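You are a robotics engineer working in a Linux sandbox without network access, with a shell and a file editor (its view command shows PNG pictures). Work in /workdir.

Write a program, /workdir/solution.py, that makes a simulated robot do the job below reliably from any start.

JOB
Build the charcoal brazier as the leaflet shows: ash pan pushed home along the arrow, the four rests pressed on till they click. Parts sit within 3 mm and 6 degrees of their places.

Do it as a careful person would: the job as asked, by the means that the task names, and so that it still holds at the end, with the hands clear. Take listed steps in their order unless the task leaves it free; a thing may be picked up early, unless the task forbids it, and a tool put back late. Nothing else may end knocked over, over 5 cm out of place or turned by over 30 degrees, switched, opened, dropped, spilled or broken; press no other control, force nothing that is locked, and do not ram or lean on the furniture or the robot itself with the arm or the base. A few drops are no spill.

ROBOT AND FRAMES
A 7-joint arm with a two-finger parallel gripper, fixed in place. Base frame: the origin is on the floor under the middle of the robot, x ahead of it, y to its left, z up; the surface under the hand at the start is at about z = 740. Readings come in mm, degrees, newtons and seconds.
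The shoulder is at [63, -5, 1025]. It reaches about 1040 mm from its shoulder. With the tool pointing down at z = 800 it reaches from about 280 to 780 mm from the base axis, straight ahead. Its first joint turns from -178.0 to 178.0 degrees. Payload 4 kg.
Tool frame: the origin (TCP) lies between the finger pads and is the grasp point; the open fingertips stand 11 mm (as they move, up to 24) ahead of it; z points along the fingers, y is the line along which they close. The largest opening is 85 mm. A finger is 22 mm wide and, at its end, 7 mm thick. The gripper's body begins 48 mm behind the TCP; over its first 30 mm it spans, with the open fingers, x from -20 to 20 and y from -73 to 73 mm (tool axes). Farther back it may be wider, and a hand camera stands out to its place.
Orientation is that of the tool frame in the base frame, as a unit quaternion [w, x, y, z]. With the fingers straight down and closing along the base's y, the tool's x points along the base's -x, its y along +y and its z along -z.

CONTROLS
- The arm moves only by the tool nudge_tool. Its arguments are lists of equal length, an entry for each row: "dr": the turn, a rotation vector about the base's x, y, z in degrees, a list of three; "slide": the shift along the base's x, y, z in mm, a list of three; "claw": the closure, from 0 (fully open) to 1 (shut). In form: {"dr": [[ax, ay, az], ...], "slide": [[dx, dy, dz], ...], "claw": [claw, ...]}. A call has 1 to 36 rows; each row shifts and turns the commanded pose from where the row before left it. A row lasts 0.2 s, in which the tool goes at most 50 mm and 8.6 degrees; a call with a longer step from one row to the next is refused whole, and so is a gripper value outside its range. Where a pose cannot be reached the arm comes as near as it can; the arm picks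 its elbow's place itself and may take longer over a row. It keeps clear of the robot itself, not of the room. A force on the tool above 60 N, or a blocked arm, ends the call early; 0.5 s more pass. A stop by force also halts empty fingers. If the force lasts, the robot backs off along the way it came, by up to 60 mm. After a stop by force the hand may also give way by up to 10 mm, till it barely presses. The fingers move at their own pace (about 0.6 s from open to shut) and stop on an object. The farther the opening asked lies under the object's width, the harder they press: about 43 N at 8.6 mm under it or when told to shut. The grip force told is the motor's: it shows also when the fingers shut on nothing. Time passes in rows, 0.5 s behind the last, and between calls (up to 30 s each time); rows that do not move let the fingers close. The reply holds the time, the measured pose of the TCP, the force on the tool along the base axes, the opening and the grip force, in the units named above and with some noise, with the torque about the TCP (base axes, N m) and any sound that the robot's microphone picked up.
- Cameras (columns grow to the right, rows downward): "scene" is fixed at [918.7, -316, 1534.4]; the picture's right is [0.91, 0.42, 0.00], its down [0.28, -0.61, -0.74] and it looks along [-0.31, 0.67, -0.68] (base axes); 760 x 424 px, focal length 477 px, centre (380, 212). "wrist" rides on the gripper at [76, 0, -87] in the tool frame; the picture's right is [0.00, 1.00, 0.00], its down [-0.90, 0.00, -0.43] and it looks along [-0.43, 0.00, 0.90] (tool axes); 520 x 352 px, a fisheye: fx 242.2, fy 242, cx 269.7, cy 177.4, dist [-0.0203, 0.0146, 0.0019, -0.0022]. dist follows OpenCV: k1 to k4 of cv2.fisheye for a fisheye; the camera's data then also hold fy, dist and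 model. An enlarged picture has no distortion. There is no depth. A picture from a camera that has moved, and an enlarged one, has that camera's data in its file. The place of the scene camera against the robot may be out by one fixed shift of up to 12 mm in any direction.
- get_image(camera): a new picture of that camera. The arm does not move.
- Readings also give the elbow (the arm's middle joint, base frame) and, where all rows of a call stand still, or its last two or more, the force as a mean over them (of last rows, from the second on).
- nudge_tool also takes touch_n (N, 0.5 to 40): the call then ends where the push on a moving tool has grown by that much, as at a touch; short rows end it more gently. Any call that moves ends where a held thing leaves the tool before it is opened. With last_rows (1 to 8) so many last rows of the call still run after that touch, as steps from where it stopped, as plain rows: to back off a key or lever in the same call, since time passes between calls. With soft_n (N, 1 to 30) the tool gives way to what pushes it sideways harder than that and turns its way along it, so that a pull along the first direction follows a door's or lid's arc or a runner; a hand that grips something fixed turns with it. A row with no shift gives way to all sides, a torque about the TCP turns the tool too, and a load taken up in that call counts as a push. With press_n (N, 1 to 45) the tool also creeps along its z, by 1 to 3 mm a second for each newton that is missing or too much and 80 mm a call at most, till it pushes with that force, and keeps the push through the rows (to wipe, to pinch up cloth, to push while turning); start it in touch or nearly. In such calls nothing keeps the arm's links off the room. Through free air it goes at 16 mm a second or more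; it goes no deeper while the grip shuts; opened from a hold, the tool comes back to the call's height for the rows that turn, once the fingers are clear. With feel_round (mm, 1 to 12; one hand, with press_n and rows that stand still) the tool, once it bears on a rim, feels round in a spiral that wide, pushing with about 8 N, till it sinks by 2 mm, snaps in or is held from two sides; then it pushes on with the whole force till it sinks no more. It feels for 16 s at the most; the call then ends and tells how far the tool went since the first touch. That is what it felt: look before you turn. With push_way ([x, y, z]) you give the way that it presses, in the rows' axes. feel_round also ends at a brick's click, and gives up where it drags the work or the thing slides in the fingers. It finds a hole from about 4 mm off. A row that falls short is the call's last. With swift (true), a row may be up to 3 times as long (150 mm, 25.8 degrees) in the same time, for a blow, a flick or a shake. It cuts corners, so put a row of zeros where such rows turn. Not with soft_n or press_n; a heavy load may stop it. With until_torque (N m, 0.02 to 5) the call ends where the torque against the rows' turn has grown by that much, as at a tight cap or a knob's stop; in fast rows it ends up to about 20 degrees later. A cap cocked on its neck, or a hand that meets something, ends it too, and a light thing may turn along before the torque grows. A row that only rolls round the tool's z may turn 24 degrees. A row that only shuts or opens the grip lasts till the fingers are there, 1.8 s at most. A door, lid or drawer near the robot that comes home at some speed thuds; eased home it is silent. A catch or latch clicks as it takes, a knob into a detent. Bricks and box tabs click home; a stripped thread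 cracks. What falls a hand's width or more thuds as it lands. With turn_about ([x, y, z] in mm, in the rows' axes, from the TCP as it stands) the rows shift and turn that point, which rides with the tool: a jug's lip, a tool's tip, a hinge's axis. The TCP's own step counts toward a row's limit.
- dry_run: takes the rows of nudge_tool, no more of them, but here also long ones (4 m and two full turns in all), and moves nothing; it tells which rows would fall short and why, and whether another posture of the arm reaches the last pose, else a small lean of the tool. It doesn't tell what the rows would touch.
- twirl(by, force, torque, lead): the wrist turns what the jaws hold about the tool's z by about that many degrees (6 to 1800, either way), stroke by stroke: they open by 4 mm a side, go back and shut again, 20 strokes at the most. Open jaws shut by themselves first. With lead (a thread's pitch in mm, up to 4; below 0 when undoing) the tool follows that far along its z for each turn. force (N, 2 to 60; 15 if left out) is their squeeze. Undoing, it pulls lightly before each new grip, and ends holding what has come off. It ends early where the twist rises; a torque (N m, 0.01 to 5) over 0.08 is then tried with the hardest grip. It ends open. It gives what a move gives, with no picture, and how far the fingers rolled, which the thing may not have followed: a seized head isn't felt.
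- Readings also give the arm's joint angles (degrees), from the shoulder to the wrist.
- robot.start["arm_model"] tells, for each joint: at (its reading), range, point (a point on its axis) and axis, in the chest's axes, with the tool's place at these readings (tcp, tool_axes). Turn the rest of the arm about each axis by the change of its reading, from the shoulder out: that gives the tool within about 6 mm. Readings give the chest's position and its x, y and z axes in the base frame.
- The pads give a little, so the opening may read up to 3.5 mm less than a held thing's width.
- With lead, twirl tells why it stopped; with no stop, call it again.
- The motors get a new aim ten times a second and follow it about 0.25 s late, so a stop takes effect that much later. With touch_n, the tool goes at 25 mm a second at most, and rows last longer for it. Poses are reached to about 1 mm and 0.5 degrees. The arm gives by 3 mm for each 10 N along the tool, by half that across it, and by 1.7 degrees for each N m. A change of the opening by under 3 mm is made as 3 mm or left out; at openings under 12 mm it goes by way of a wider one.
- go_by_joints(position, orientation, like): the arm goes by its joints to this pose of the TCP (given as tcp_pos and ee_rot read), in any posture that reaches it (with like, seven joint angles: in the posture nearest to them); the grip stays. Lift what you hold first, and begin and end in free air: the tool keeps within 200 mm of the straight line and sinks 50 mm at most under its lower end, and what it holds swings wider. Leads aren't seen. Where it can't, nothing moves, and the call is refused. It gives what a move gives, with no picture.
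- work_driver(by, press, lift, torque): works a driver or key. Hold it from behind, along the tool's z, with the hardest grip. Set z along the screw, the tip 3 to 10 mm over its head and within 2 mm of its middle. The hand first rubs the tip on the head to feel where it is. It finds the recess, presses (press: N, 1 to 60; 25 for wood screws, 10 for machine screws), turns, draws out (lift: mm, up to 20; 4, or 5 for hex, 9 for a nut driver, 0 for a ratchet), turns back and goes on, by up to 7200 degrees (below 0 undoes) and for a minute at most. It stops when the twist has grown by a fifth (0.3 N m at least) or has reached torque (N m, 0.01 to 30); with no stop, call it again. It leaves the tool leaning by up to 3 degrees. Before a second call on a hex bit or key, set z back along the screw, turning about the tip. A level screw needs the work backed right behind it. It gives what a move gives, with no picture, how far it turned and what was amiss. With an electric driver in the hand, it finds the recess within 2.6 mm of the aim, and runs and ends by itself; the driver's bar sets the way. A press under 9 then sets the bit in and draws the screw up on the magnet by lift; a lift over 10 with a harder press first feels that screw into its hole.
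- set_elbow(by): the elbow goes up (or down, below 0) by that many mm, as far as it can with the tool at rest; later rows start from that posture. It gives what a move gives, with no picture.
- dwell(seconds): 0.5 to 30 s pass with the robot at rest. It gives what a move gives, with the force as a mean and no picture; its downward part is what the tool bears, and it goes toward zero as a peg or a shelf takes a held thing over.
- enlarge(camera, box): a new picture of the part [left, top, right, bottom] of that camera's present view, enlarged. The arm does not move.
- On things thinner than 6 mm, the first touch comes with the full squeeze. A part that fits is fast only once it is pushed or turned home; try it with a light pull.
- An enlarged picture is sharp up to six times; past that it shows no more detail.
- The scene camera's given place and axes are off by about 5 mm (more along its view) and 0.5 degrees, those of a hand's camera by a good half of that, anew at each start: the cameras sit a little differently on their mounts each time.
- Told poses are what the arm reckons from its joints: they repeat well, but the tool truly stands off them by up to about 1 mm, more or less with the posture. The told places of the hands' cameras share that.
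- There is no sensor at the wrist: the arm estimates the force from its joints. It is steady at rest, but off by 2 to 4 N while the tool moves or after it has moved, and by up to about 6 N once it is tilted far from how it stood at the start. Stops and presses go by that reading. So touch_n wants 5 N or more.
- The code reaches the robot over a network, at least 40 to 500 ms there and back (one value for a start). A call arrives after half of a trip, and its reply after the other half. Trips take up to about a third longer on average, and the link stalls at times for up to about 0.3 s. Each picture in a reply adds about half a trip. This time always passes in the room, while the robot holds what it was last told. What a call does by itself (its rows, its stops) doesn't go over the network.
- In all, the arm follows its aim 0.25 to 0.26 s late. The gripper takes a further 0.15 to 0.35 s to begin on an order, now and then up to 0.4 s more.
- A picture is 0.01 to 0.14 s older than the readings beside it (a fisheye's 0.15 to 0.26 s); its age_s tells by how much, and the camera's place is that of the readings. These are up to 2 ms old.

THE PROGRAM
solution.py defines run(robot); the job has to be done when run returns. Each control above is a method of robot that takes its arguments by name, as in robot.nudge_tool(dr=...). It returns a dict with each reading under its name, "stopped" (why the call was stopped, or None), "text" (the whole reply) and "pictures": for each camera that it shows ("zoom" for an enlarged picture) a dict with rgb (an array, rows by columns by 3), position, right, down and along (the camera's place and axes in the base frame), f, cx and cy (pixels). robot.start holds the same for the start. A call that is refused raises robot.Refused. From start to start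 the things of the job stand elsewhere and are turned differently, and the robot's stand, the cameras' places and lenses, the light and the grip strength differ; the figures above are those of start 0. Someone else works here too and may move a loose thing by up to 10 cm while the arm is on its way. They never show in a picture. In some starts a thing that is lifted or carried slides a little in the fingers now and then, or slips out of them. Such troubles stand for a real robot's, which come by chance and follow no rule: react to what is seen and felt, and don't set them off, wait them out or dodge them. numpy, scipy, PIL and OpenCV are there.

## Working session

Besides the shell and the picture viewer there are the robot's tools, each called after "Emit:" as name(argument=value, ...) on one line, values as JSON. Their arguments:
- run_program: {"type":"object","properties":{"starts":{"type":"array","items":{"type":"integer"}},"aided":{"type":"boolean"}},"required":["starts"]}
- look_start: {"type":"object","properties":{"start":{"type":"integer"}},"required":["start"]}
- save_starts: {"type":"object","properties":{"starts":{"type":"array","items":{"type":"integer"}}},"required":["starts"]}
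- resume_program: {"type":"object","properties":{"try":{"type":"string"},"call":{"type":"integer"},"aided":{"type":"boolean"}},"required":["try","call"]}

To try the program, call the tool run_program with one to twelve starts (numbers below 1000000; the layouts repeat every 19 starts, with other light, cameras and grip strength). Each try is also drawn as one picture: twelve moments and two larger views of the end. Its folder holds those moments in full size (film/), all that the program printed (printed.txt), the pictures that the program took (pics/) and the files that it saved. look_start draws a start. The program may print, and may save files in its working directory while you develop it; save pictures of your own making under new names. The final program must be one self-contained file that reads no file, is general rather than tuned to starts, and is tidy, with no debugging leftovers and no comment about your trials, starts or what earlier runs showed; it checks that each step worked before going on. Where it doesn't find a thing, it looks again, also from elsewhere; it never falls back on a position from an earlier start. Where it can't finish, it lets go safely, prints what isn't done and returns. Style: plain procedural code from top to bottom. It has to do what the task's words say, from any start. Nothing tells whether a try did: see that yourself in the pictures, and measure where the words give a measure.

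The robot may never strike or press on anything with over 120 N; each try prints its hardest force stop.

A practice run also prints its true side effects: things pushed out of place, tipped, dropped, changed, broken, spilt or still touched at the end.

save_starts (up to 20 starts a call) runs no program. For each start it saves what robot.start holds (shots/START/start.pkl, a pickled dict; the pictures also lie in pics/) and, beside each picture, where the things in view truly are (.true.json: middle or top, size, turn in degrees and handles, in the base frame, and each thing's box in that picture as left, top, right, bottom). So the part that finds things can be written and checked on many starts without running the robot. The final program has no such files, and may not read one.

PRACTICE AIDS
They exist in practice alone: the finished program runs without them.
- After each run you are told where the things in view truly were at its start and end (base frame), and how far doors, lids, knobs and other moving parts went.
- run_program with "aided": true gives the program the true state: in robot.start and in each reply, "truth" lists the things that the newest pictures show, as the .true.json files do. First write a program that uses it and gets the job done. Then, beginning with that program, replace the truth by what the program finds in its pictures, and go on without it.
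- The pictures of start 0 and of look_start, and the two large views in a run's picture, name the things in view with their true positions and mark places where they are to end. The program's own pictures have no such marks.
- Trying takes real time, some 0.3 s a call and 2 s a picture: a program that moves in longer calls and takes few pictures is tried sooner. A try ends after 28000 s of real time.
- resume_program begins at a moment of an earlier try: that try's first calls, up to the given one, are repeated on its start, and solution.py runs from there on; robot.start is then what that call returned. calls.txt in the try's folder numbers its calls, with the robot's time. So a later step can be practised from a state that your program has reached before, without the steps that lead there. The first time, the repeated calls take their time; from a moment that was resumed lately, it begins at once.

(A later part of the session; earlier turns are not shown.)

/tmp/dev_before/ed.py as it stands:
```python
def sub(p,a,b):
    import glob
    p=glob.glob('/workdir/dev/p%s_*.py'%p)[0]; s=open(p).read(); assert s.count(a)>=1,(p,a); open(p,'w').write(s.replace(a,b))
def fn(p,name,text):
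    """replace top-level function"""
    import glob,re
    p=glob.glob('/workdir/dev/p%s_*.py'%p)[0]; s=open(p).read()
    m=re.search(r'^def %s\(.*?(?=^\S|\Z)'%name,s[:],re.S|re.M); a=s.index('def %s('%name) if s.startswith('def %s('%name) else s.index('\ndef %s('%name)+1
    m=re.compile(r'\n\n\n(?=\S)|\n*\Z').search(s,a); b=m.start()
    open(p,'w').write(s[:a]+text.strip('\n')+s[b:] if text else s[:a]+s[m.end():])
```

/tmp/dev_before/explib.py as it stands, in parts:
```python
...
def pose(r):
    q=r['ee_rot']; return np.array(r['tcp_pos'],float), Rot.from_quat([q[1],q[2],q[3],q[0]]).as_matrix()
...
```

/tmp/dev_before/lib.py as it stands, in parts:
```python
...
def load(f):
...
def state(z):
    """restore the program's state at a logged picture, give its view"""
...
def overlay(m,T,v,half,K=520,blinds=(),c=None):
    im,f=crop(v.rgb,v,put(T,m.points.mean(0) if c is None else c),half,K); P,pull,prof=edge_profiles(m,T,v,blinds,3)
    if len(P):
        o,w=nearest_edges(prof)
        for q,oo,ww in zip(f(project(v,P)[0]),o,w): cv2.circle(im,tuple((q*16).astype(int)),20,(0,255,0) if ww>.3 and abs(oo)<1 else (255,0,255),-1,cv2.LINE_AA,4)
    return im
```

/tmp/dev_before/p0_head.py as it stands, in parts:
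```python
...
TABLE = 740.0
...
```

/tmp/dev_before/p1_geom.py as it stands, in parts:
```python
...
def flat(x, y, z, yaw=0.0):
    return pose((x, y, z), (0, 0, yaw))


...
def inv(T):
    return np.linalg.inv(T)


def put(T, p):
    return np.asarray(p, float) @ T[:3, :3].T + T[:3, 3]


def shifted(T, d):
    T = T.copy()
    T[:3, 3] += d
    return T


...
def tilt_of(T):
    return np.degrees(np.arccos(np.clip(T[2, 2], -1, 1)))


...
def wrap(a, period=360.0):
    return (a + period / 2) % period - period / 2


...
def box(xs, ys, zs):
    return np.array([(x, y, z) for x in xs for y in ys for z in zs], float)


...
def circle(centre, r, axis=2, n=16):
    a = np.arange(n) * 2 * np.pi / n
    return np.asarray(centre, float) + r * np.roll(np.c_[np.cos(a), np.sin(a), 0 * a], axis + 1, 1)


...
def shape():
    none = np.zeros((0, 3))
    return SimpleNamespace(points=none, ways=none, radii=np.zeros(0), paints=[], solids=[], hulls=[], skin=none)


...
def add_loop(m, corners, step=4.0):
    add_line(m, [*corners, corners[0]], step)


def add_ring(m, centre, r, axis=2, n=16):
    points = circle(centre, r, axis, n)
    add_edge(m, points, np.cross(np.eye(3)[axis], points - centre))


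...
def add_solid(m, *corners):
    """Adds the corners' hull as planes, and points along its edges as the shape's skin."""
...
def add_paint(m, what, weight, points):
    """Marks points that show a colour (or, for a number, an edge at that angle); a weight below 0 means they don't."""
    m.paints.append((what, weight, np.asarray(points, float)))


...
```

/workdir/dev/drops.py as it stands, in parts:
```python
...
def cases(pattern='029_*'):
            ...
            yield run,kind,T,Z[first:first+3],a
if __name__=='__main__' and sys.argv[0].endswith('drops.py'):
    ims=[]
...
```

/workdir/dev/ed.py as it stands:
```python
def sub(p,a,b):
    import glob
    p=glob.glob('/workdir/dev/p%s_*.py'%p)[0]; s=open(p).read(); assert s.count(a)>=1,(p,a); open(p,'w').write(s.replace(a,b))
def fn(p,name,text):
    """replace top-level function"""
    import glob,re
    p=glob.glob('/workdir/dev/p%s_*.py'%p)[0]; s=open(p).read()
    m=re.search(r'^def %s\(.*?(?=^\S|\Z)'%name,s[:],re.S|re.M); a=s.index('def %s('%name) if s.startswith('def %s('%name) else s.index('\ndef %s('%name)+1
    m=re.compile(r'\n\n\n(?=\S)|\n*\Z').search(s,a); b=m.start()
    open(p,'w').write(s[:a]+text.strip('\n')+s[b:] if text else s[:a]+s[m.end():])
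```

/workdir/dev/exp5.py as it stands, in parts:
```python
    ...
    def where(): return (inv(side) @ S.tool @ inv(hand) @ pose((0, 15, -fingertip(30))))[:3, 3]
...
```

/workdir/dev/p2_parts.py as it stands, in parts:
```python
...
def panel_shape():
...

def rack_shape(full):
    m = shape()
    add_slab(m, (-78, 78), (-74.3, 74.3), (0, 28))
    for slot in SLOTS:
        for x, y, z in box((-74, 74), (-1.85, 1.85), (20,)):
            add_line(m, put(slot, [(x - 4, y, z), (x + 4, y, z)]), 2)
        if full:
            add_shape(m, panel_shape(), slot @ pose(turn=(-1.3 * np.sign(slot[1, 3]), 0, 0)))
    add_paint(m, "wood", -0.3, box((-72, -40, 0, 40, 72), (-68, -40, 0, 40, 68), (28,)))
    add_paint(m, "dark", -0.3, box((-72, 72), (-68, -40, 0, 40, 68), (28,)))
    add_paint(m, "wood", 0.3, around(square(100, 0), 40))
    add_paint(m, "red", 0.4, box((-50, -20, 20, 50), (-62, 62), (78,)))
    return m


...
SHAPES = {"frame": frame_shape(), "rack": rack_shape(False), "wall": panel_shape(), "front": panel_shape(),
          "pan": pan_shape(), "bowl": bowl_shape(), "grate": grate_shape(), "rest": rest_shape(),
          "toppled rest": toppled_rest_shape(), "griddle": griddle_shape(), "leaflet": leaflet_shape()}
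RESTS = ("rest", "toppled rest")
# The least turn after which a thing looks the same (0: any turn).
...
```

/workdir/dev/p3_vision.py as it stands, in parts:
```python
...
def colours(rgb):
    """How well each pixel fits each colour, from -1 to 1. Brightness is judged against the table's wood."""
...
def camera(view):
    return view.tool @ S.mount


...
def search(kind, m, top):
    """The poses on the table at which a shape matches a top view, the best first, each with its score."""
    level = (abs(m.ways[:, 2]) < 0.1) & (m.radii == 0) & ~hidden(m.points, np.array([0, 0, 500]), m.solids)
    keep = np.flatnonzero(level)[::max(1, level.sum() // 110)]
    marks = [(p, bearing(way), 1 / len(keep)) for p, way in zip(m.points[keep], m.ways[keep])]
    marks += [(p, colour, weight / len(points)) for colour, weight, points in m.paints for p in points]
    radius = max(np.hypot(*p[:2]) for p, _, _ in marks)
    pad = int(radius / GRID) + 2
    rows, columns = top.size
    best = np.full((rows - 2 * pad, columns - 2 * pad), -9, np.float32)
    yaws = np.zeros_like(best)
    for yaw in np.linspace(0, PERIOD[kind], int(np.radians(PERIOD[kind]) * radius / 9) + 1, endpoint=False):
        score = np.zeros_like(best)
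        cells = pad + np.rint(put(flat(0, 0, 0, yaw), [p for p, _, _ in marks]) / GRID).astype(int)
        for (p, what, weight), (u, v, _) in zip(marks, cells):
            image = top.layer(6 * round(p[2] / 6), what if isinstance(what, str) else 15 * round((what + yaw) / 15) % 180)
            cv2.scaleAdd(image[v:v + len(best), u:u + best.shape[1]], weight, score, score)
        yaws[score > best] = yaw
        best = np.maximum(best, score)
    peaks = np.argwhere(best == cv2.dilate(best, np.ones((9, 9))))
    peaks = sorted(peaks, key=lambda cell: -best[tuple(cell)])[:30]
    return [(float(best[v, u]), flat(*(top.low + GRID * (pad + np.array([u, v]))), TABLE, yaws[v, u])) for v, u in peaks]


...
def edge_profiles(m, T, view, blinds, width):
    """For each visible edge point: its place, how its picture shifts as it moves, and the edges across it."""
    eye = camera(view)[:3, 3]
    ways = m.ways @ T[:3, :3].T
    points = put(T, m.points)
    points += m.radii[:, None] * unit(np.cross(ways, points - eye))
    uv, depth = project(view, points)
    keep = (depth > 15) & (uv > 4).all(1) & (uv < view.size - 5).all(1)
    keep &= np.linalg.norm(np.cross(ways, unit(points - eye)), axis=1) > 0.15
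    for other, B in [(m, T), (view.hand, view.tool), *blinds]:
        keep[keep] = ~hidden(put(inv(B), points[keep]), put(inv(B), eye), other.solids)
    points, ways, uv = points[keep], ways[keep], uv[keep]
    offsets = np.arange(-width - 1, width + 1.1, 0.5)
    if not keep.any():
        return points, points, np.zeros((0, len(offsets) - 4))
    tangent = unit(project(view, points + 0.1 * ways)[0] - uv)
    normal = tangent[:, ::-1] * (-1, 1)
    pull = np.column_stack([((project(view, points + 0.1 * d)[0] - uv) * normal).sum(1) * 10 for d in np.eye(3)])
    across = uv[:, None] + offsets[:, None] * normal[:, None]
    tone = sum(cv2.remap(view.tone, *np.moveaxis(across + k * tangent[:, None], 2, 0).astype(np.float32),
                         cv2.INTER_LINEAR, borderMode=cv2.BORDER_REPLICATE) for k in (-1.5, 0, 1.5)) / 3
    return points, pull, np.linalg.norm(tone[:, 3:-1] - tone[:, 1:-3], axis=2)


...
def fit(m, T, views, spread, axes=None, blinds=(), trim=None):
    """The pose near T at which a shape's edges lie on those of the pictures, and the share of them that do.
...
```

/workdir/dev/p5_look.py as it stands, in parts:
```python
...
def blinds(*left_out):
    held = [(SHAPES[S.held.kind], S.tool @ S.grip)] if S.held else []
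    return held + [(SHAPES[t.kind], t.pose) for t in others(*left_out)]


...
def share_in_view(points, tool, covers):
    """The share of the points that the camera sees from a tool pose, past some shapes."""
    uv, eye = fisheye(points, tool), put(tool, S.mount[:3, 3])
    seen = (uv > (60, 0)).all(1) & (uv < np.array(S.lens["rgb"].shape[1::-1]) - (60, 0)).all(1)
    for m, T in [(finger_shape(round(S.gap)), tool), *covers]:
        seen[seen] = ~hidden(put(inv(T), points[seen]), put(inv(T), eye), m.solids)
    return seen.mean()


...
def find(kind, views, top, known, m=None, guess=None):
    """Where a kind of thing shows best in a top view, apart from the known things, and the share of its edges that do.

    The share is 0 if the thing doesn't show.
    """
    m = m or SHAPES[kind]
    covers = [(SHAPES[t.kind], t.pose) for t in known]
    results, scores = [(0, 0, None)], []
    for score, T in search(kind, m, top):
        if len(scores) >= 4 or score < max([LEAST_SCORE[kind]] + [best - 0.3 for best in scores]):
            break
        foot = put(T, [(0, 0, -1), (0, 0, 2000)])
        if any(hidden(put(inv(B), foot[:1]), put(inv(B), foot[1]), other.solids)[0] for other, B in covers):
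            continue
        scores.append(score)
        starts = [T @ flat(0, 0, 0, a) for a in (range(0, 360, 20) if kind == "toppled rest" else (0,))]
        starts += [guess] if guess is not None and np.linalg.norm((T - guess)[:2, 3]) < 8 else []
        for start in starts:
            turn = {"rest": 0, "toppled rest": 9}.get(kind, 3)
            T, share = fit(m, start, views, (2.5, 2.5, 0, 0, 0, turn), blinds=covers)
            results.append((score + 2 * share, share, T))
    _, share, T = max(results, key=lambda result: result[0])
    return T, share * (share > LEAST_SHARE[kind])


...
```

View /tmp/m.png

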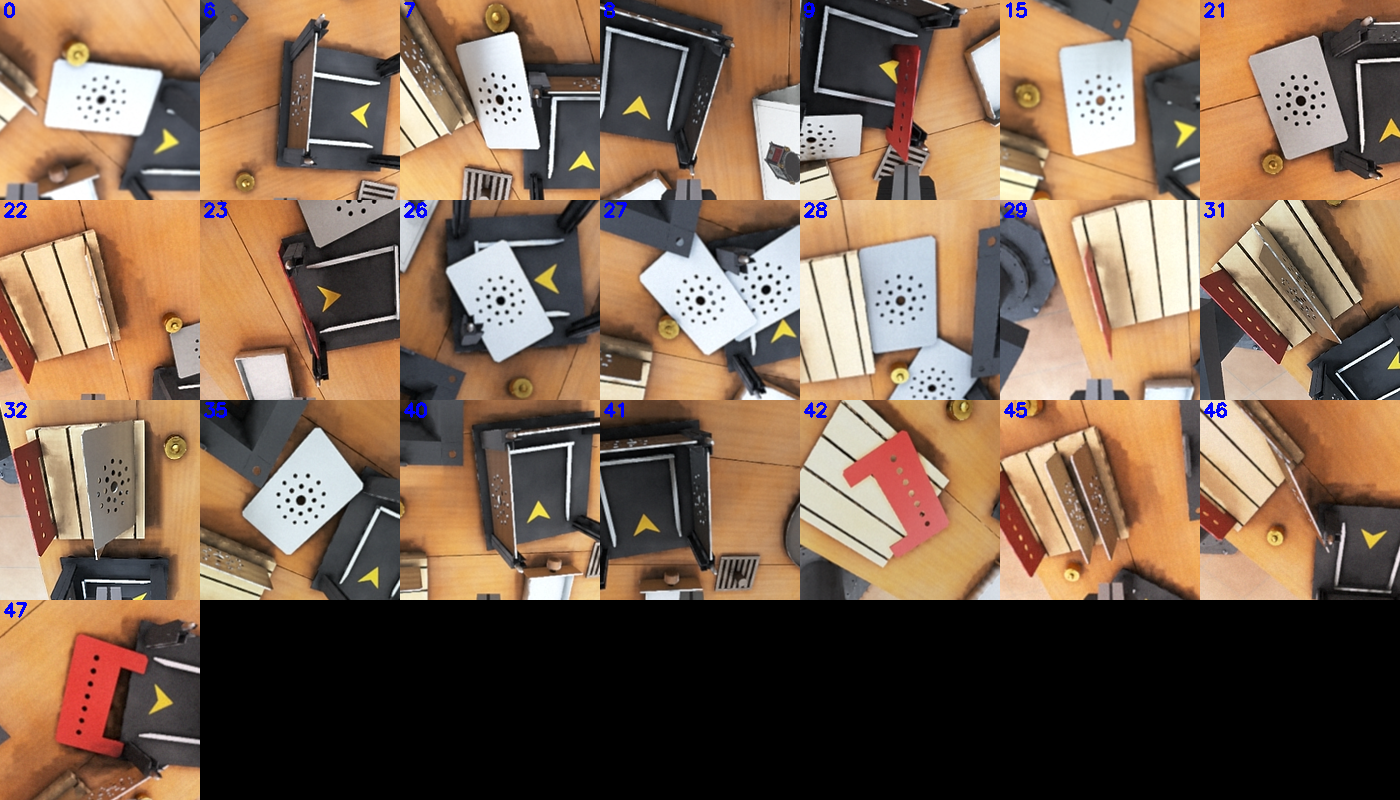

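```bash
cd /workdir; export OMP_NUM_THREADS=1; python - <<'E'
exec(open('/workdir/dev/ed.py').read())
fn(1,'hidden','''
def cover(points, eye, solids):
    """How far along its way to the eye each point last comes out of a solid, from 0 (it meets none) to 1."""
    last = np.zeros(len(points))
    for planes in solids:
        a = points @ planes[:, :3].T + planes[:, 3] + 0.25
        b = planes[:, :3] @ eye + planes[:, 3] + 0.25
        t = a / np.where(abs(a - b) < 1e-9, 1e-9, a - b)
        enter = np.where(a > 0, t, 0).max(1)
        leave = np.where(b > 0, t, 1).min(1)
        last = np.maximum(last, leave * ((enter < leave) & ~((a > 0) & (b > 0)).any(1)))
    return last


def hidden(points, eye, m, T):
    """Which points have a shape at a pose between them and the eye."""
    return cover(put(inv(T), points), put(inv(T), eye), m.solids) > 0
''')
sub(3,'~hidden(m.points, np.array([0, 0, 500]), m.solids)','~hidden(m.points, (0, 0, 500), m, np.eye(4))')
sub(3,'~hidden(put(inv(B), points[keep]), put(inv(B), eye), other.solids)','~hidden(points[keep], eye, other, B)')
sub(5,'~hidden(put(inv(T), points[seen]), put(inv(T), eye), m.solids)','~hidden(points[seen], eye, m, T)')
sub(5,'''        foot = put(T, [(0, 0, -1), (0, 0, 2000)])
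        if any(hidden(put(inv(B), foot[:1]), put(inv(B), foot[1]), other.solids)[0] for other, B in covers):''',
'''        if any(hidden(put(T, [(0, 0, -1)]), put(T, (0, 0, 2000)), other, B)[0] for other, B in covers):''')
sub(2,'''def rack_shape(full):''','''def face_shape(red):
    """A panel with all that shows of its faces."""
    m = shape()
    add_solid(m, *panel_shape().hulls)
    opening = [(47, 0, 0), (47, 0, 31), (-47, 0, 31), (-47, 0, 0)] if red else []
    add_loop(m, [(-64, 0, 0), (-68, 0, 4), (-68, 0, 86), (-64, 0, 90), (64, 0, 90), (68, 0, 86), (68, 0, 4), (64, 0, 0),
                 *opening], 3)
    m.solids[0][:, 3] += 0.8
    for x in range(-48, 49, 16) if red else (0,):
        add_ring(m, (x, 0, 62.5 if red else 45), 3.7 if red else 7, 1, 8 if red else 16)
    add_paint(m, *(("red", 0.3) if red else ("pale", 0.1)), box((-56, -38, 38, 56), (0,), (42, 78) if red else (12, 45, 78)))
    return m


def rack_shape(full):''')
sub(2,'''RESTS = (''','''FACES = {"wall": face_shape(False), "front": face_shape(True)}
RESTS = (''')
s=open('/workdir/dev/p3_vision.py').read().rstrip('\n')+'''


# ---------------------------------------------------------------- finding a thing that may lie anyhow

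def strange_edges(view, known):
    """Maps of a view: the distance to the nearest edge of each direction that no known thing explains,
    and the height below which the known things hide what there is."""
    eye = camera(view)[:3, 3]
    slopes = np.array([cv2.Sobel(view.tone, -1, *order) for order in ((1, 0), (0, 1))])
    gx, gy = np.take_along_axis(slopes, (slopes ** 2).sum(0).argmax(2)[None, ..., None], 3)[..., 0]
    edges = (cv2.Canny(gx.astype(np.int16), gy.astype(np.int16), 25, 55, L2gradient=True) > 0) & (view.free > 0)
    pixels = box(*(np.arange(0, n, 3) for n in view.size[::-1]), (0,))[:, 1::-1]
    rays = np.c_[(pixels - view.centre) / view.f, np.ones(len(pixels))] @ camera(view)[:3, :3].T
    ground = eye + rays * (TABLE - eye[2]) / np.minimum(rays[:, 2:], -0.1)
    covered = np.max([cover(put(inv(B), ground), put(inv(B), eye), m.solids) for m, B in known], 0)
    floor = (TABLE + covered * (eye[2] - TABLE)).reshape(len(np.unique(pixels[:, 1])), -1)
    floor = cv2.resize(cv2.erode(floor, np.ones((2, 2))), None, fx=3, fy=3)[:view.size[1], :view.size[0]]
    floor[view.free == 0] = floor[[0, -1]] = floor[:, [0, -1]] = np.inf
    explained = np.zeros((8, *edges.shape), np.uint8)
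    for m, B in known:
        u, v, slant, length, z = outline(view, m.points, m.ways, m.radii, B[None])
        for k in np.flatnonzero(z[0] > floor[v[0], u[0]] - 6):
            cv2.circle(explained[slant[0, k]], (u[0, k], v[0, k]), 3, 1, -1)
    slant = np.degrees(np.arctan2(gx, -gy))
    lines = [edges & (abs(wrap(slant - 22.5 * k, 180)) < 20) & ~explained[[k - 1, k, k - 7]].any(0) for k in range(8)]
    return np.array([cv2.distanceTransform(1 - line.astype(np.uint8), cv2.DIST_L2, 3) for line in lines]), floor


def outline(view, points, ways, radii, poses):
    """For edge points at many poses: their pixel, direction (one of eight), foreshortening and height."""
    local = (inv(camera(view)) @ poses).astype(np.float32)
    q = local[:, :3, :3] @ points.T.astype(np.float32) + local[:, :3, 3:]
    w = local[:, :3, :3] @ ways.T.astype(np.float32)
    depth = np.maximum(q[:, 2], 20)
    x, y = q[:, 0] / depth, q[:, 1] / depth
    dx, dy = w[:, 0] - x * w[:, 2], w[:, 1] - y * w[:, 2]
    length = np.hypot(dx, dy) + 1e-6
    aside = radii.astype(np.float32) / depth / length
    u, v = (np.clip(c * view.f + middle + 0.5, 0, size - 1).astype(int)
            for c, middle, size in zip((x - dy * aside, y + dx * aside), view.centre, view.size))
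    slant = np.rint(np.arctan2(dy, dx) * (8 / np.pi)).astype(int) % 8
    return u, v, slant, length, poses[:, 2, :3] @ points.T + poses[:, 2, 3:]


def likeness(m, poses, views, maps, blur, count):
    """How well a shape fits the strange edges and the colours of some views, at each of many poses."""
    keep = np.flatnonzero(~hidden(m.points, (0, 0, 500), m, np.eye(4)))
    keep = keep[::max(1, len(keep) // count)]
    score = np.zeros(len(poses))
    for view, (distance, floor) in zip(views, maps):
        u, v, slant, length, z = outline(view, m.points[keep], m.ways[keep], m.radii[keep], poses)
        near = np.maximum(0, 1 - distance[slant, v, u] / blur)
        score += ((near - 0.25) * np.minimum(length, 1) * (z > floor[v, u] - 6)).mean(1)
        for colour, weight, points in m.paints:
            if isinstance(colour, str) and weight > 0:
                u, v, _, _, z = outline(view, points, points, np.zeros(len(points)), poses)
                score += min(weight, 0.4) / 2 * (view.colours[colour][v, u] * (z > floor[v, u] - 6)).mean(1)
    return score / len(views)


def locate(m, attitudes, p, views, known, guesses=()):
    """Searches for a shape that has fallen near p, in about one of the attitudes. Gives its pose and its score."""
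    random = np.random.default_rng(0)
    maps = [strange_edges(view, known) for view in views]
    middle, size = (m.low + m.high) / 2, np.linalg.norm(m.high - m.low)

    def scattered(poses, shift, turn):
        new, centres = poses.copy(), poses[:, :3, :3] @ middle + poses[:, :3, 3]
        turns = Rotation.from_rotvec(random.normal(size=(len(poses), 3)) * turn, degrees=True).as_matrix()
        new[:, :3, :3] = turns @ poses[:, :3, :3]
        new[:, :3, 3] = centres + random.normal(size=(len(poses), 3)) * shift - new[:, :3, :3] @ middle
        new[:, 2, 3] += np.maximum(0, TABLE - 1 - (new[:, 2, :3] @ m.bounds.T).min(1) - new[:, 2, 3] - size / 20)
        return new

    def scores(poses, blur, count):
        return np.concatenate([likeness(m, poses[k:k + 4000], views, maps, blur, count) for k in range(0, len(poses), 4000)])

    count = 240000
    poses = np.array([shifted(flat(0, 0, 0, yaw) @ A @ pose(-middle), (*p[:2], 0)) for A in attitudes for yaw in range(0, 360, 4)])
    poses = scattered(poses[random.integers(len(poses), size=count)], (55, 55, 0), random.uniform(0, 30, (count, 1)))
    poses[:, 2, 3] = TABLE - (poses[:, 2, :3] @ m.skin[::len(m.skin) // 30 + 1].T).min(1) + 125 * random.random(count) ** 2.5
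    poses = np.array([*guesses, *poses[np.argsort(-scores(poses, 5 + size / 14, 40))[:500]]])
    for step, blur, keep in zip(np.geomspace(9, 0.8, 12), np.geomspace(5 + size / 14, 2.5, 12), np.geomspace(400, 12, 12)):
        brood = scattered(np.repeat(poses, 40, 0), step * np.array([0.7, 0.7, 1.2]), step * 150 / size)
        brood[::40] = poses
        score = scores(brood, blur, 70).reshape(-1, 40)
        poses = brood[40 * np.arange(len(poses)) + score.argmax(1)][np.argsort(-score.max(1))[:int(keep)]]
    poses = np.array([fit(m, T, views, (2, 2, 2, *[250 / size] * 3), blinds=known)[0] for T in [*poses, *guesses]])
    score = scores(poses, 2.5, 400)
    return poses[score.argmax()], score.max()
'''
open('/workdir/dev/p3_vision.py','w').write(s+'\n\n')
E
cat > dev/t_loc.py <<'E'
import sys
exec(open('/workdir/dev/drops.py').read().split("if __name__")[0])
part,n=int(sys.argv[1]),int(sys.argv[2]); only=[int(a) for a in sys.argv[3:]]
extra={}; runs=[]
for i,(run,kind,T,Z,a) in enumerate(cases()):
    if run not in runs: runs.append(run)
    if runs.index(run)%n!=part or (only and i not in only): continue
    V=[state(z) for z in Z]; t=time.time()
    m=FACES.get(kind) or SHAPES[kind]
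    att={'wall':[np.eye(4),pose(turn=(90,0,0))],'front':[np.eye(4),pose(turn=(90,0,0))],'rest':[np.eye(4),pose(turn=(90,0,0))]}.get(kind,[np.eye(4)])
    known=blinds()+extra.get(run,[])
    P,sc=locate(m,att,T[:3,3],V,known); sh=fit(m,P,V,(1,1,1,1,1,1),blinds=known)[1]
    e=np.linalg.norm(put(P,(m.low+m.high)/2)-a['centre']) if a else -1
    print('%2d %-7s score %.2f share %.2f err %5.1f tilt %3.0f/%s %.0fs %s'%(i,kind,sc,sh,e,tilt_of(P),a and a.get('tilt'),time.time()-t,'' if 0<=e<5 else 'BAD'),flush=True)
    if 0<=e<8: extra.setdefault(run,[]).append((m,P))
    pickle.dump((P,sc),open('/tmp/loc%d.pkl'%i,'wb'))
E
(python dev/t_loc.py 0 2 > /tmp/l0 2>&1 & python dev/t_loc.py 1 2 > /tmp/l1 2>&1; wait); sort -n /tmp/l0 /tmp/l1 | paste - - | cut -c1-140
```

```text
 0 wall    score 0.48 share 0.73 err   2.8 tilt  91/90 11s 	 1 grate   score 0.40 share 0.90 err   0.7 tilt   1/0 11s 
 2 rest    score 0.27 share 0.49 err   5.1 tilt  17/90 14s BAD	 3 rest    score 0.35 share 0.54 err   8.8 tilt 169/90 12s BAD
 4 rest    score 0.48 share 0.51 err   1.9 tilt   2/0 14s 	 5 griddle score 0.76 share 0.76 err   2.2 tilt   0/0 14s 
 6 wall    score 0.23 share 0.91 err   3.9 tilt   0/0 11s 	 7 wall    score 0.48 share 0.88 err   1.5 tilt  63/62 10s 
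 8 wall    score 0.34 share 0.68 err 163.1 tilt  27/0 13s BAD	 9 front   score 0.34 share 0.77 err   1.5 tilt   3/4 10s 
10 pan     score 0.70 share 0.87 err   1.5 tilt  14/13 11s 	11 grate   score 0.71 share 0.89 err   0.7 tilt   0/0 12s 
12 rest    score 0.49 share 0.67 err   0.4 tilt   1/0 11s 	13 rest    score 0.47 share 0.84 err   1.7 tilt   2/0 12s 
14 rest    score 0.54 share 0.73 err   0.8 tilt   3/0 12s 	15 wall    score 0.64 share 0.94 err   3.0 tilt  89/90 10s 
16 grate   score 0.66 share 0.83 err   0.8 tilt   1/0 12s 	17 rest    score 0.22 share 0.29 err 239.1 tilt 101/90 13s BAD
18 rest    score 0.25 share 0.82 err   1.2 tilt   2/0 15s 	19 rest    score 0.23 share 0.26 err 844.0 tilt  97/90 16s BAD
20 griddle score 0.76 share 0.72 err   3.6 tilt   1/0 18s 	21 wall    score 0.59 share 0.98 err   3.2 tilt  79/79 11s 
22 wall    score 0.20 share 0.63 err  14.3 tilt   2/3 11s BAD	23 front   score 0.28 share 0.65 err   4.9 tilt  10/4 11s 
24 pan     score 0.70 share 0.91 err   2.1 tilt   1/0 8s 	25 bowl    score 0.62 share 0.82 err   1.3 tilt   0/0 13s 
26 wall    score 0.46 share 0.79 err   3.5 tilt  95/94 12s 	27 wall    score 0.53 share 0.85 err   1.3 tilt  75/74 11s 
28 wall    score 0.43 share 0.87 err   2.1 tilt  91/89 10s 	29 front   score 0.30 share 0.77 err   0.5 tilt   5/5 12s 
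30 pan     score 0.66 share 0.80 err   1.2 tilt   1/0 11s 	31 wall    score 0.38 share 0.94 err   2.0 tilt 154/26 8s 
32 wall    score 0.36 share 0.90 err  31.6 tilt  32/5 8s BAD	33 pan     score 0.64 share 0.93 err   1.1 tilt   7/7 9s 
34 bowl    score 0.46 share 0.81 err   0.7 tilt  37/37 11s 	35 wall    score 0.57 share 0.91 err   2.0 tilt  91/90 8s 
36 grate   score 0.37 share 0.96 err   2.6 tilt   1/0 11s 	37 rest    score 0.67 share 0.77 err   3.3 tilt   2/0 10s 
38 rest    score 0.30 share 0.80 err   1.0 tilt   1/0 9s 	39 griddle score 0.74 share 0.74 err   1.6 tilt   0/0 11s 
40 wall    score 0.28 share 0.90 err   5.1 tilt   1/0 10s BAD	41 wall    score 0.33 share 0.73 err 174.7 tilt  28/0 8s BAD
42 front   score 0.70 share 0.89 err   0.7 tilt  90/90 9s 	43 pan     score 0.49 share 0.87 err   1.9 tilt  21/22 10s 
44 bowl    score 0.25 share 0.33 err  16.8 tilt  44/46 11s BAD	45 wall    score 0.22 share 0.64 err  24.0 tilt  15/5 9s BAD
46 wall    score 0.27 share 0.74 err   1.6 tilt  26/26 9s 	47 front   score 0.62 share 0.85 err   1.0 tilt 101/103 10s 
48 pan     score 0.69 share 0.85 err   0.6 tilt   1/0 8s 	
```

```bash
cd /workdir; export OMP_NUM_THREADS=1; cat > dev/v_loc.py <<'E'
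import sys
exec(open('/workdir/dev/drops.py').read().split("if __name__")[0])
only=[int(a) for a in sys.argv[1:]]; ims=[]
for i,(run,kind,T,Z,a) in enumerate(cases()):
    if i not in only: continue
    V=[state(z) for z in Z]; m=FACES.get(kind) or SHAPES[kind]; P,sc=pickle.load(open('/tmp/loc%d.pkl'%i,'rb'))
    c=put(inv(P),a['centre']); half=40 if kind=='rest' else 125 if i not in (8,41) else 230
    row=[overlay(m,P,v,half,250,blinds(),c)[...,::-1].copy() for v in V]
    cv2.putText(row[0],str(i),(3,16),0,.6,(0,0,255),2); ims.append(np.hstack(row))
ims+=[ims[0]*0]*(len(ims)%2); cv2.imwrite('/tmp/m.png',np.vstack([np.hstack(ims[k:k+2]) for k in range(0,len(ims),2)]))
E
python dev/v_loc.py 2 3 8 22 32 41 44 45
```

```text
(no output)
```

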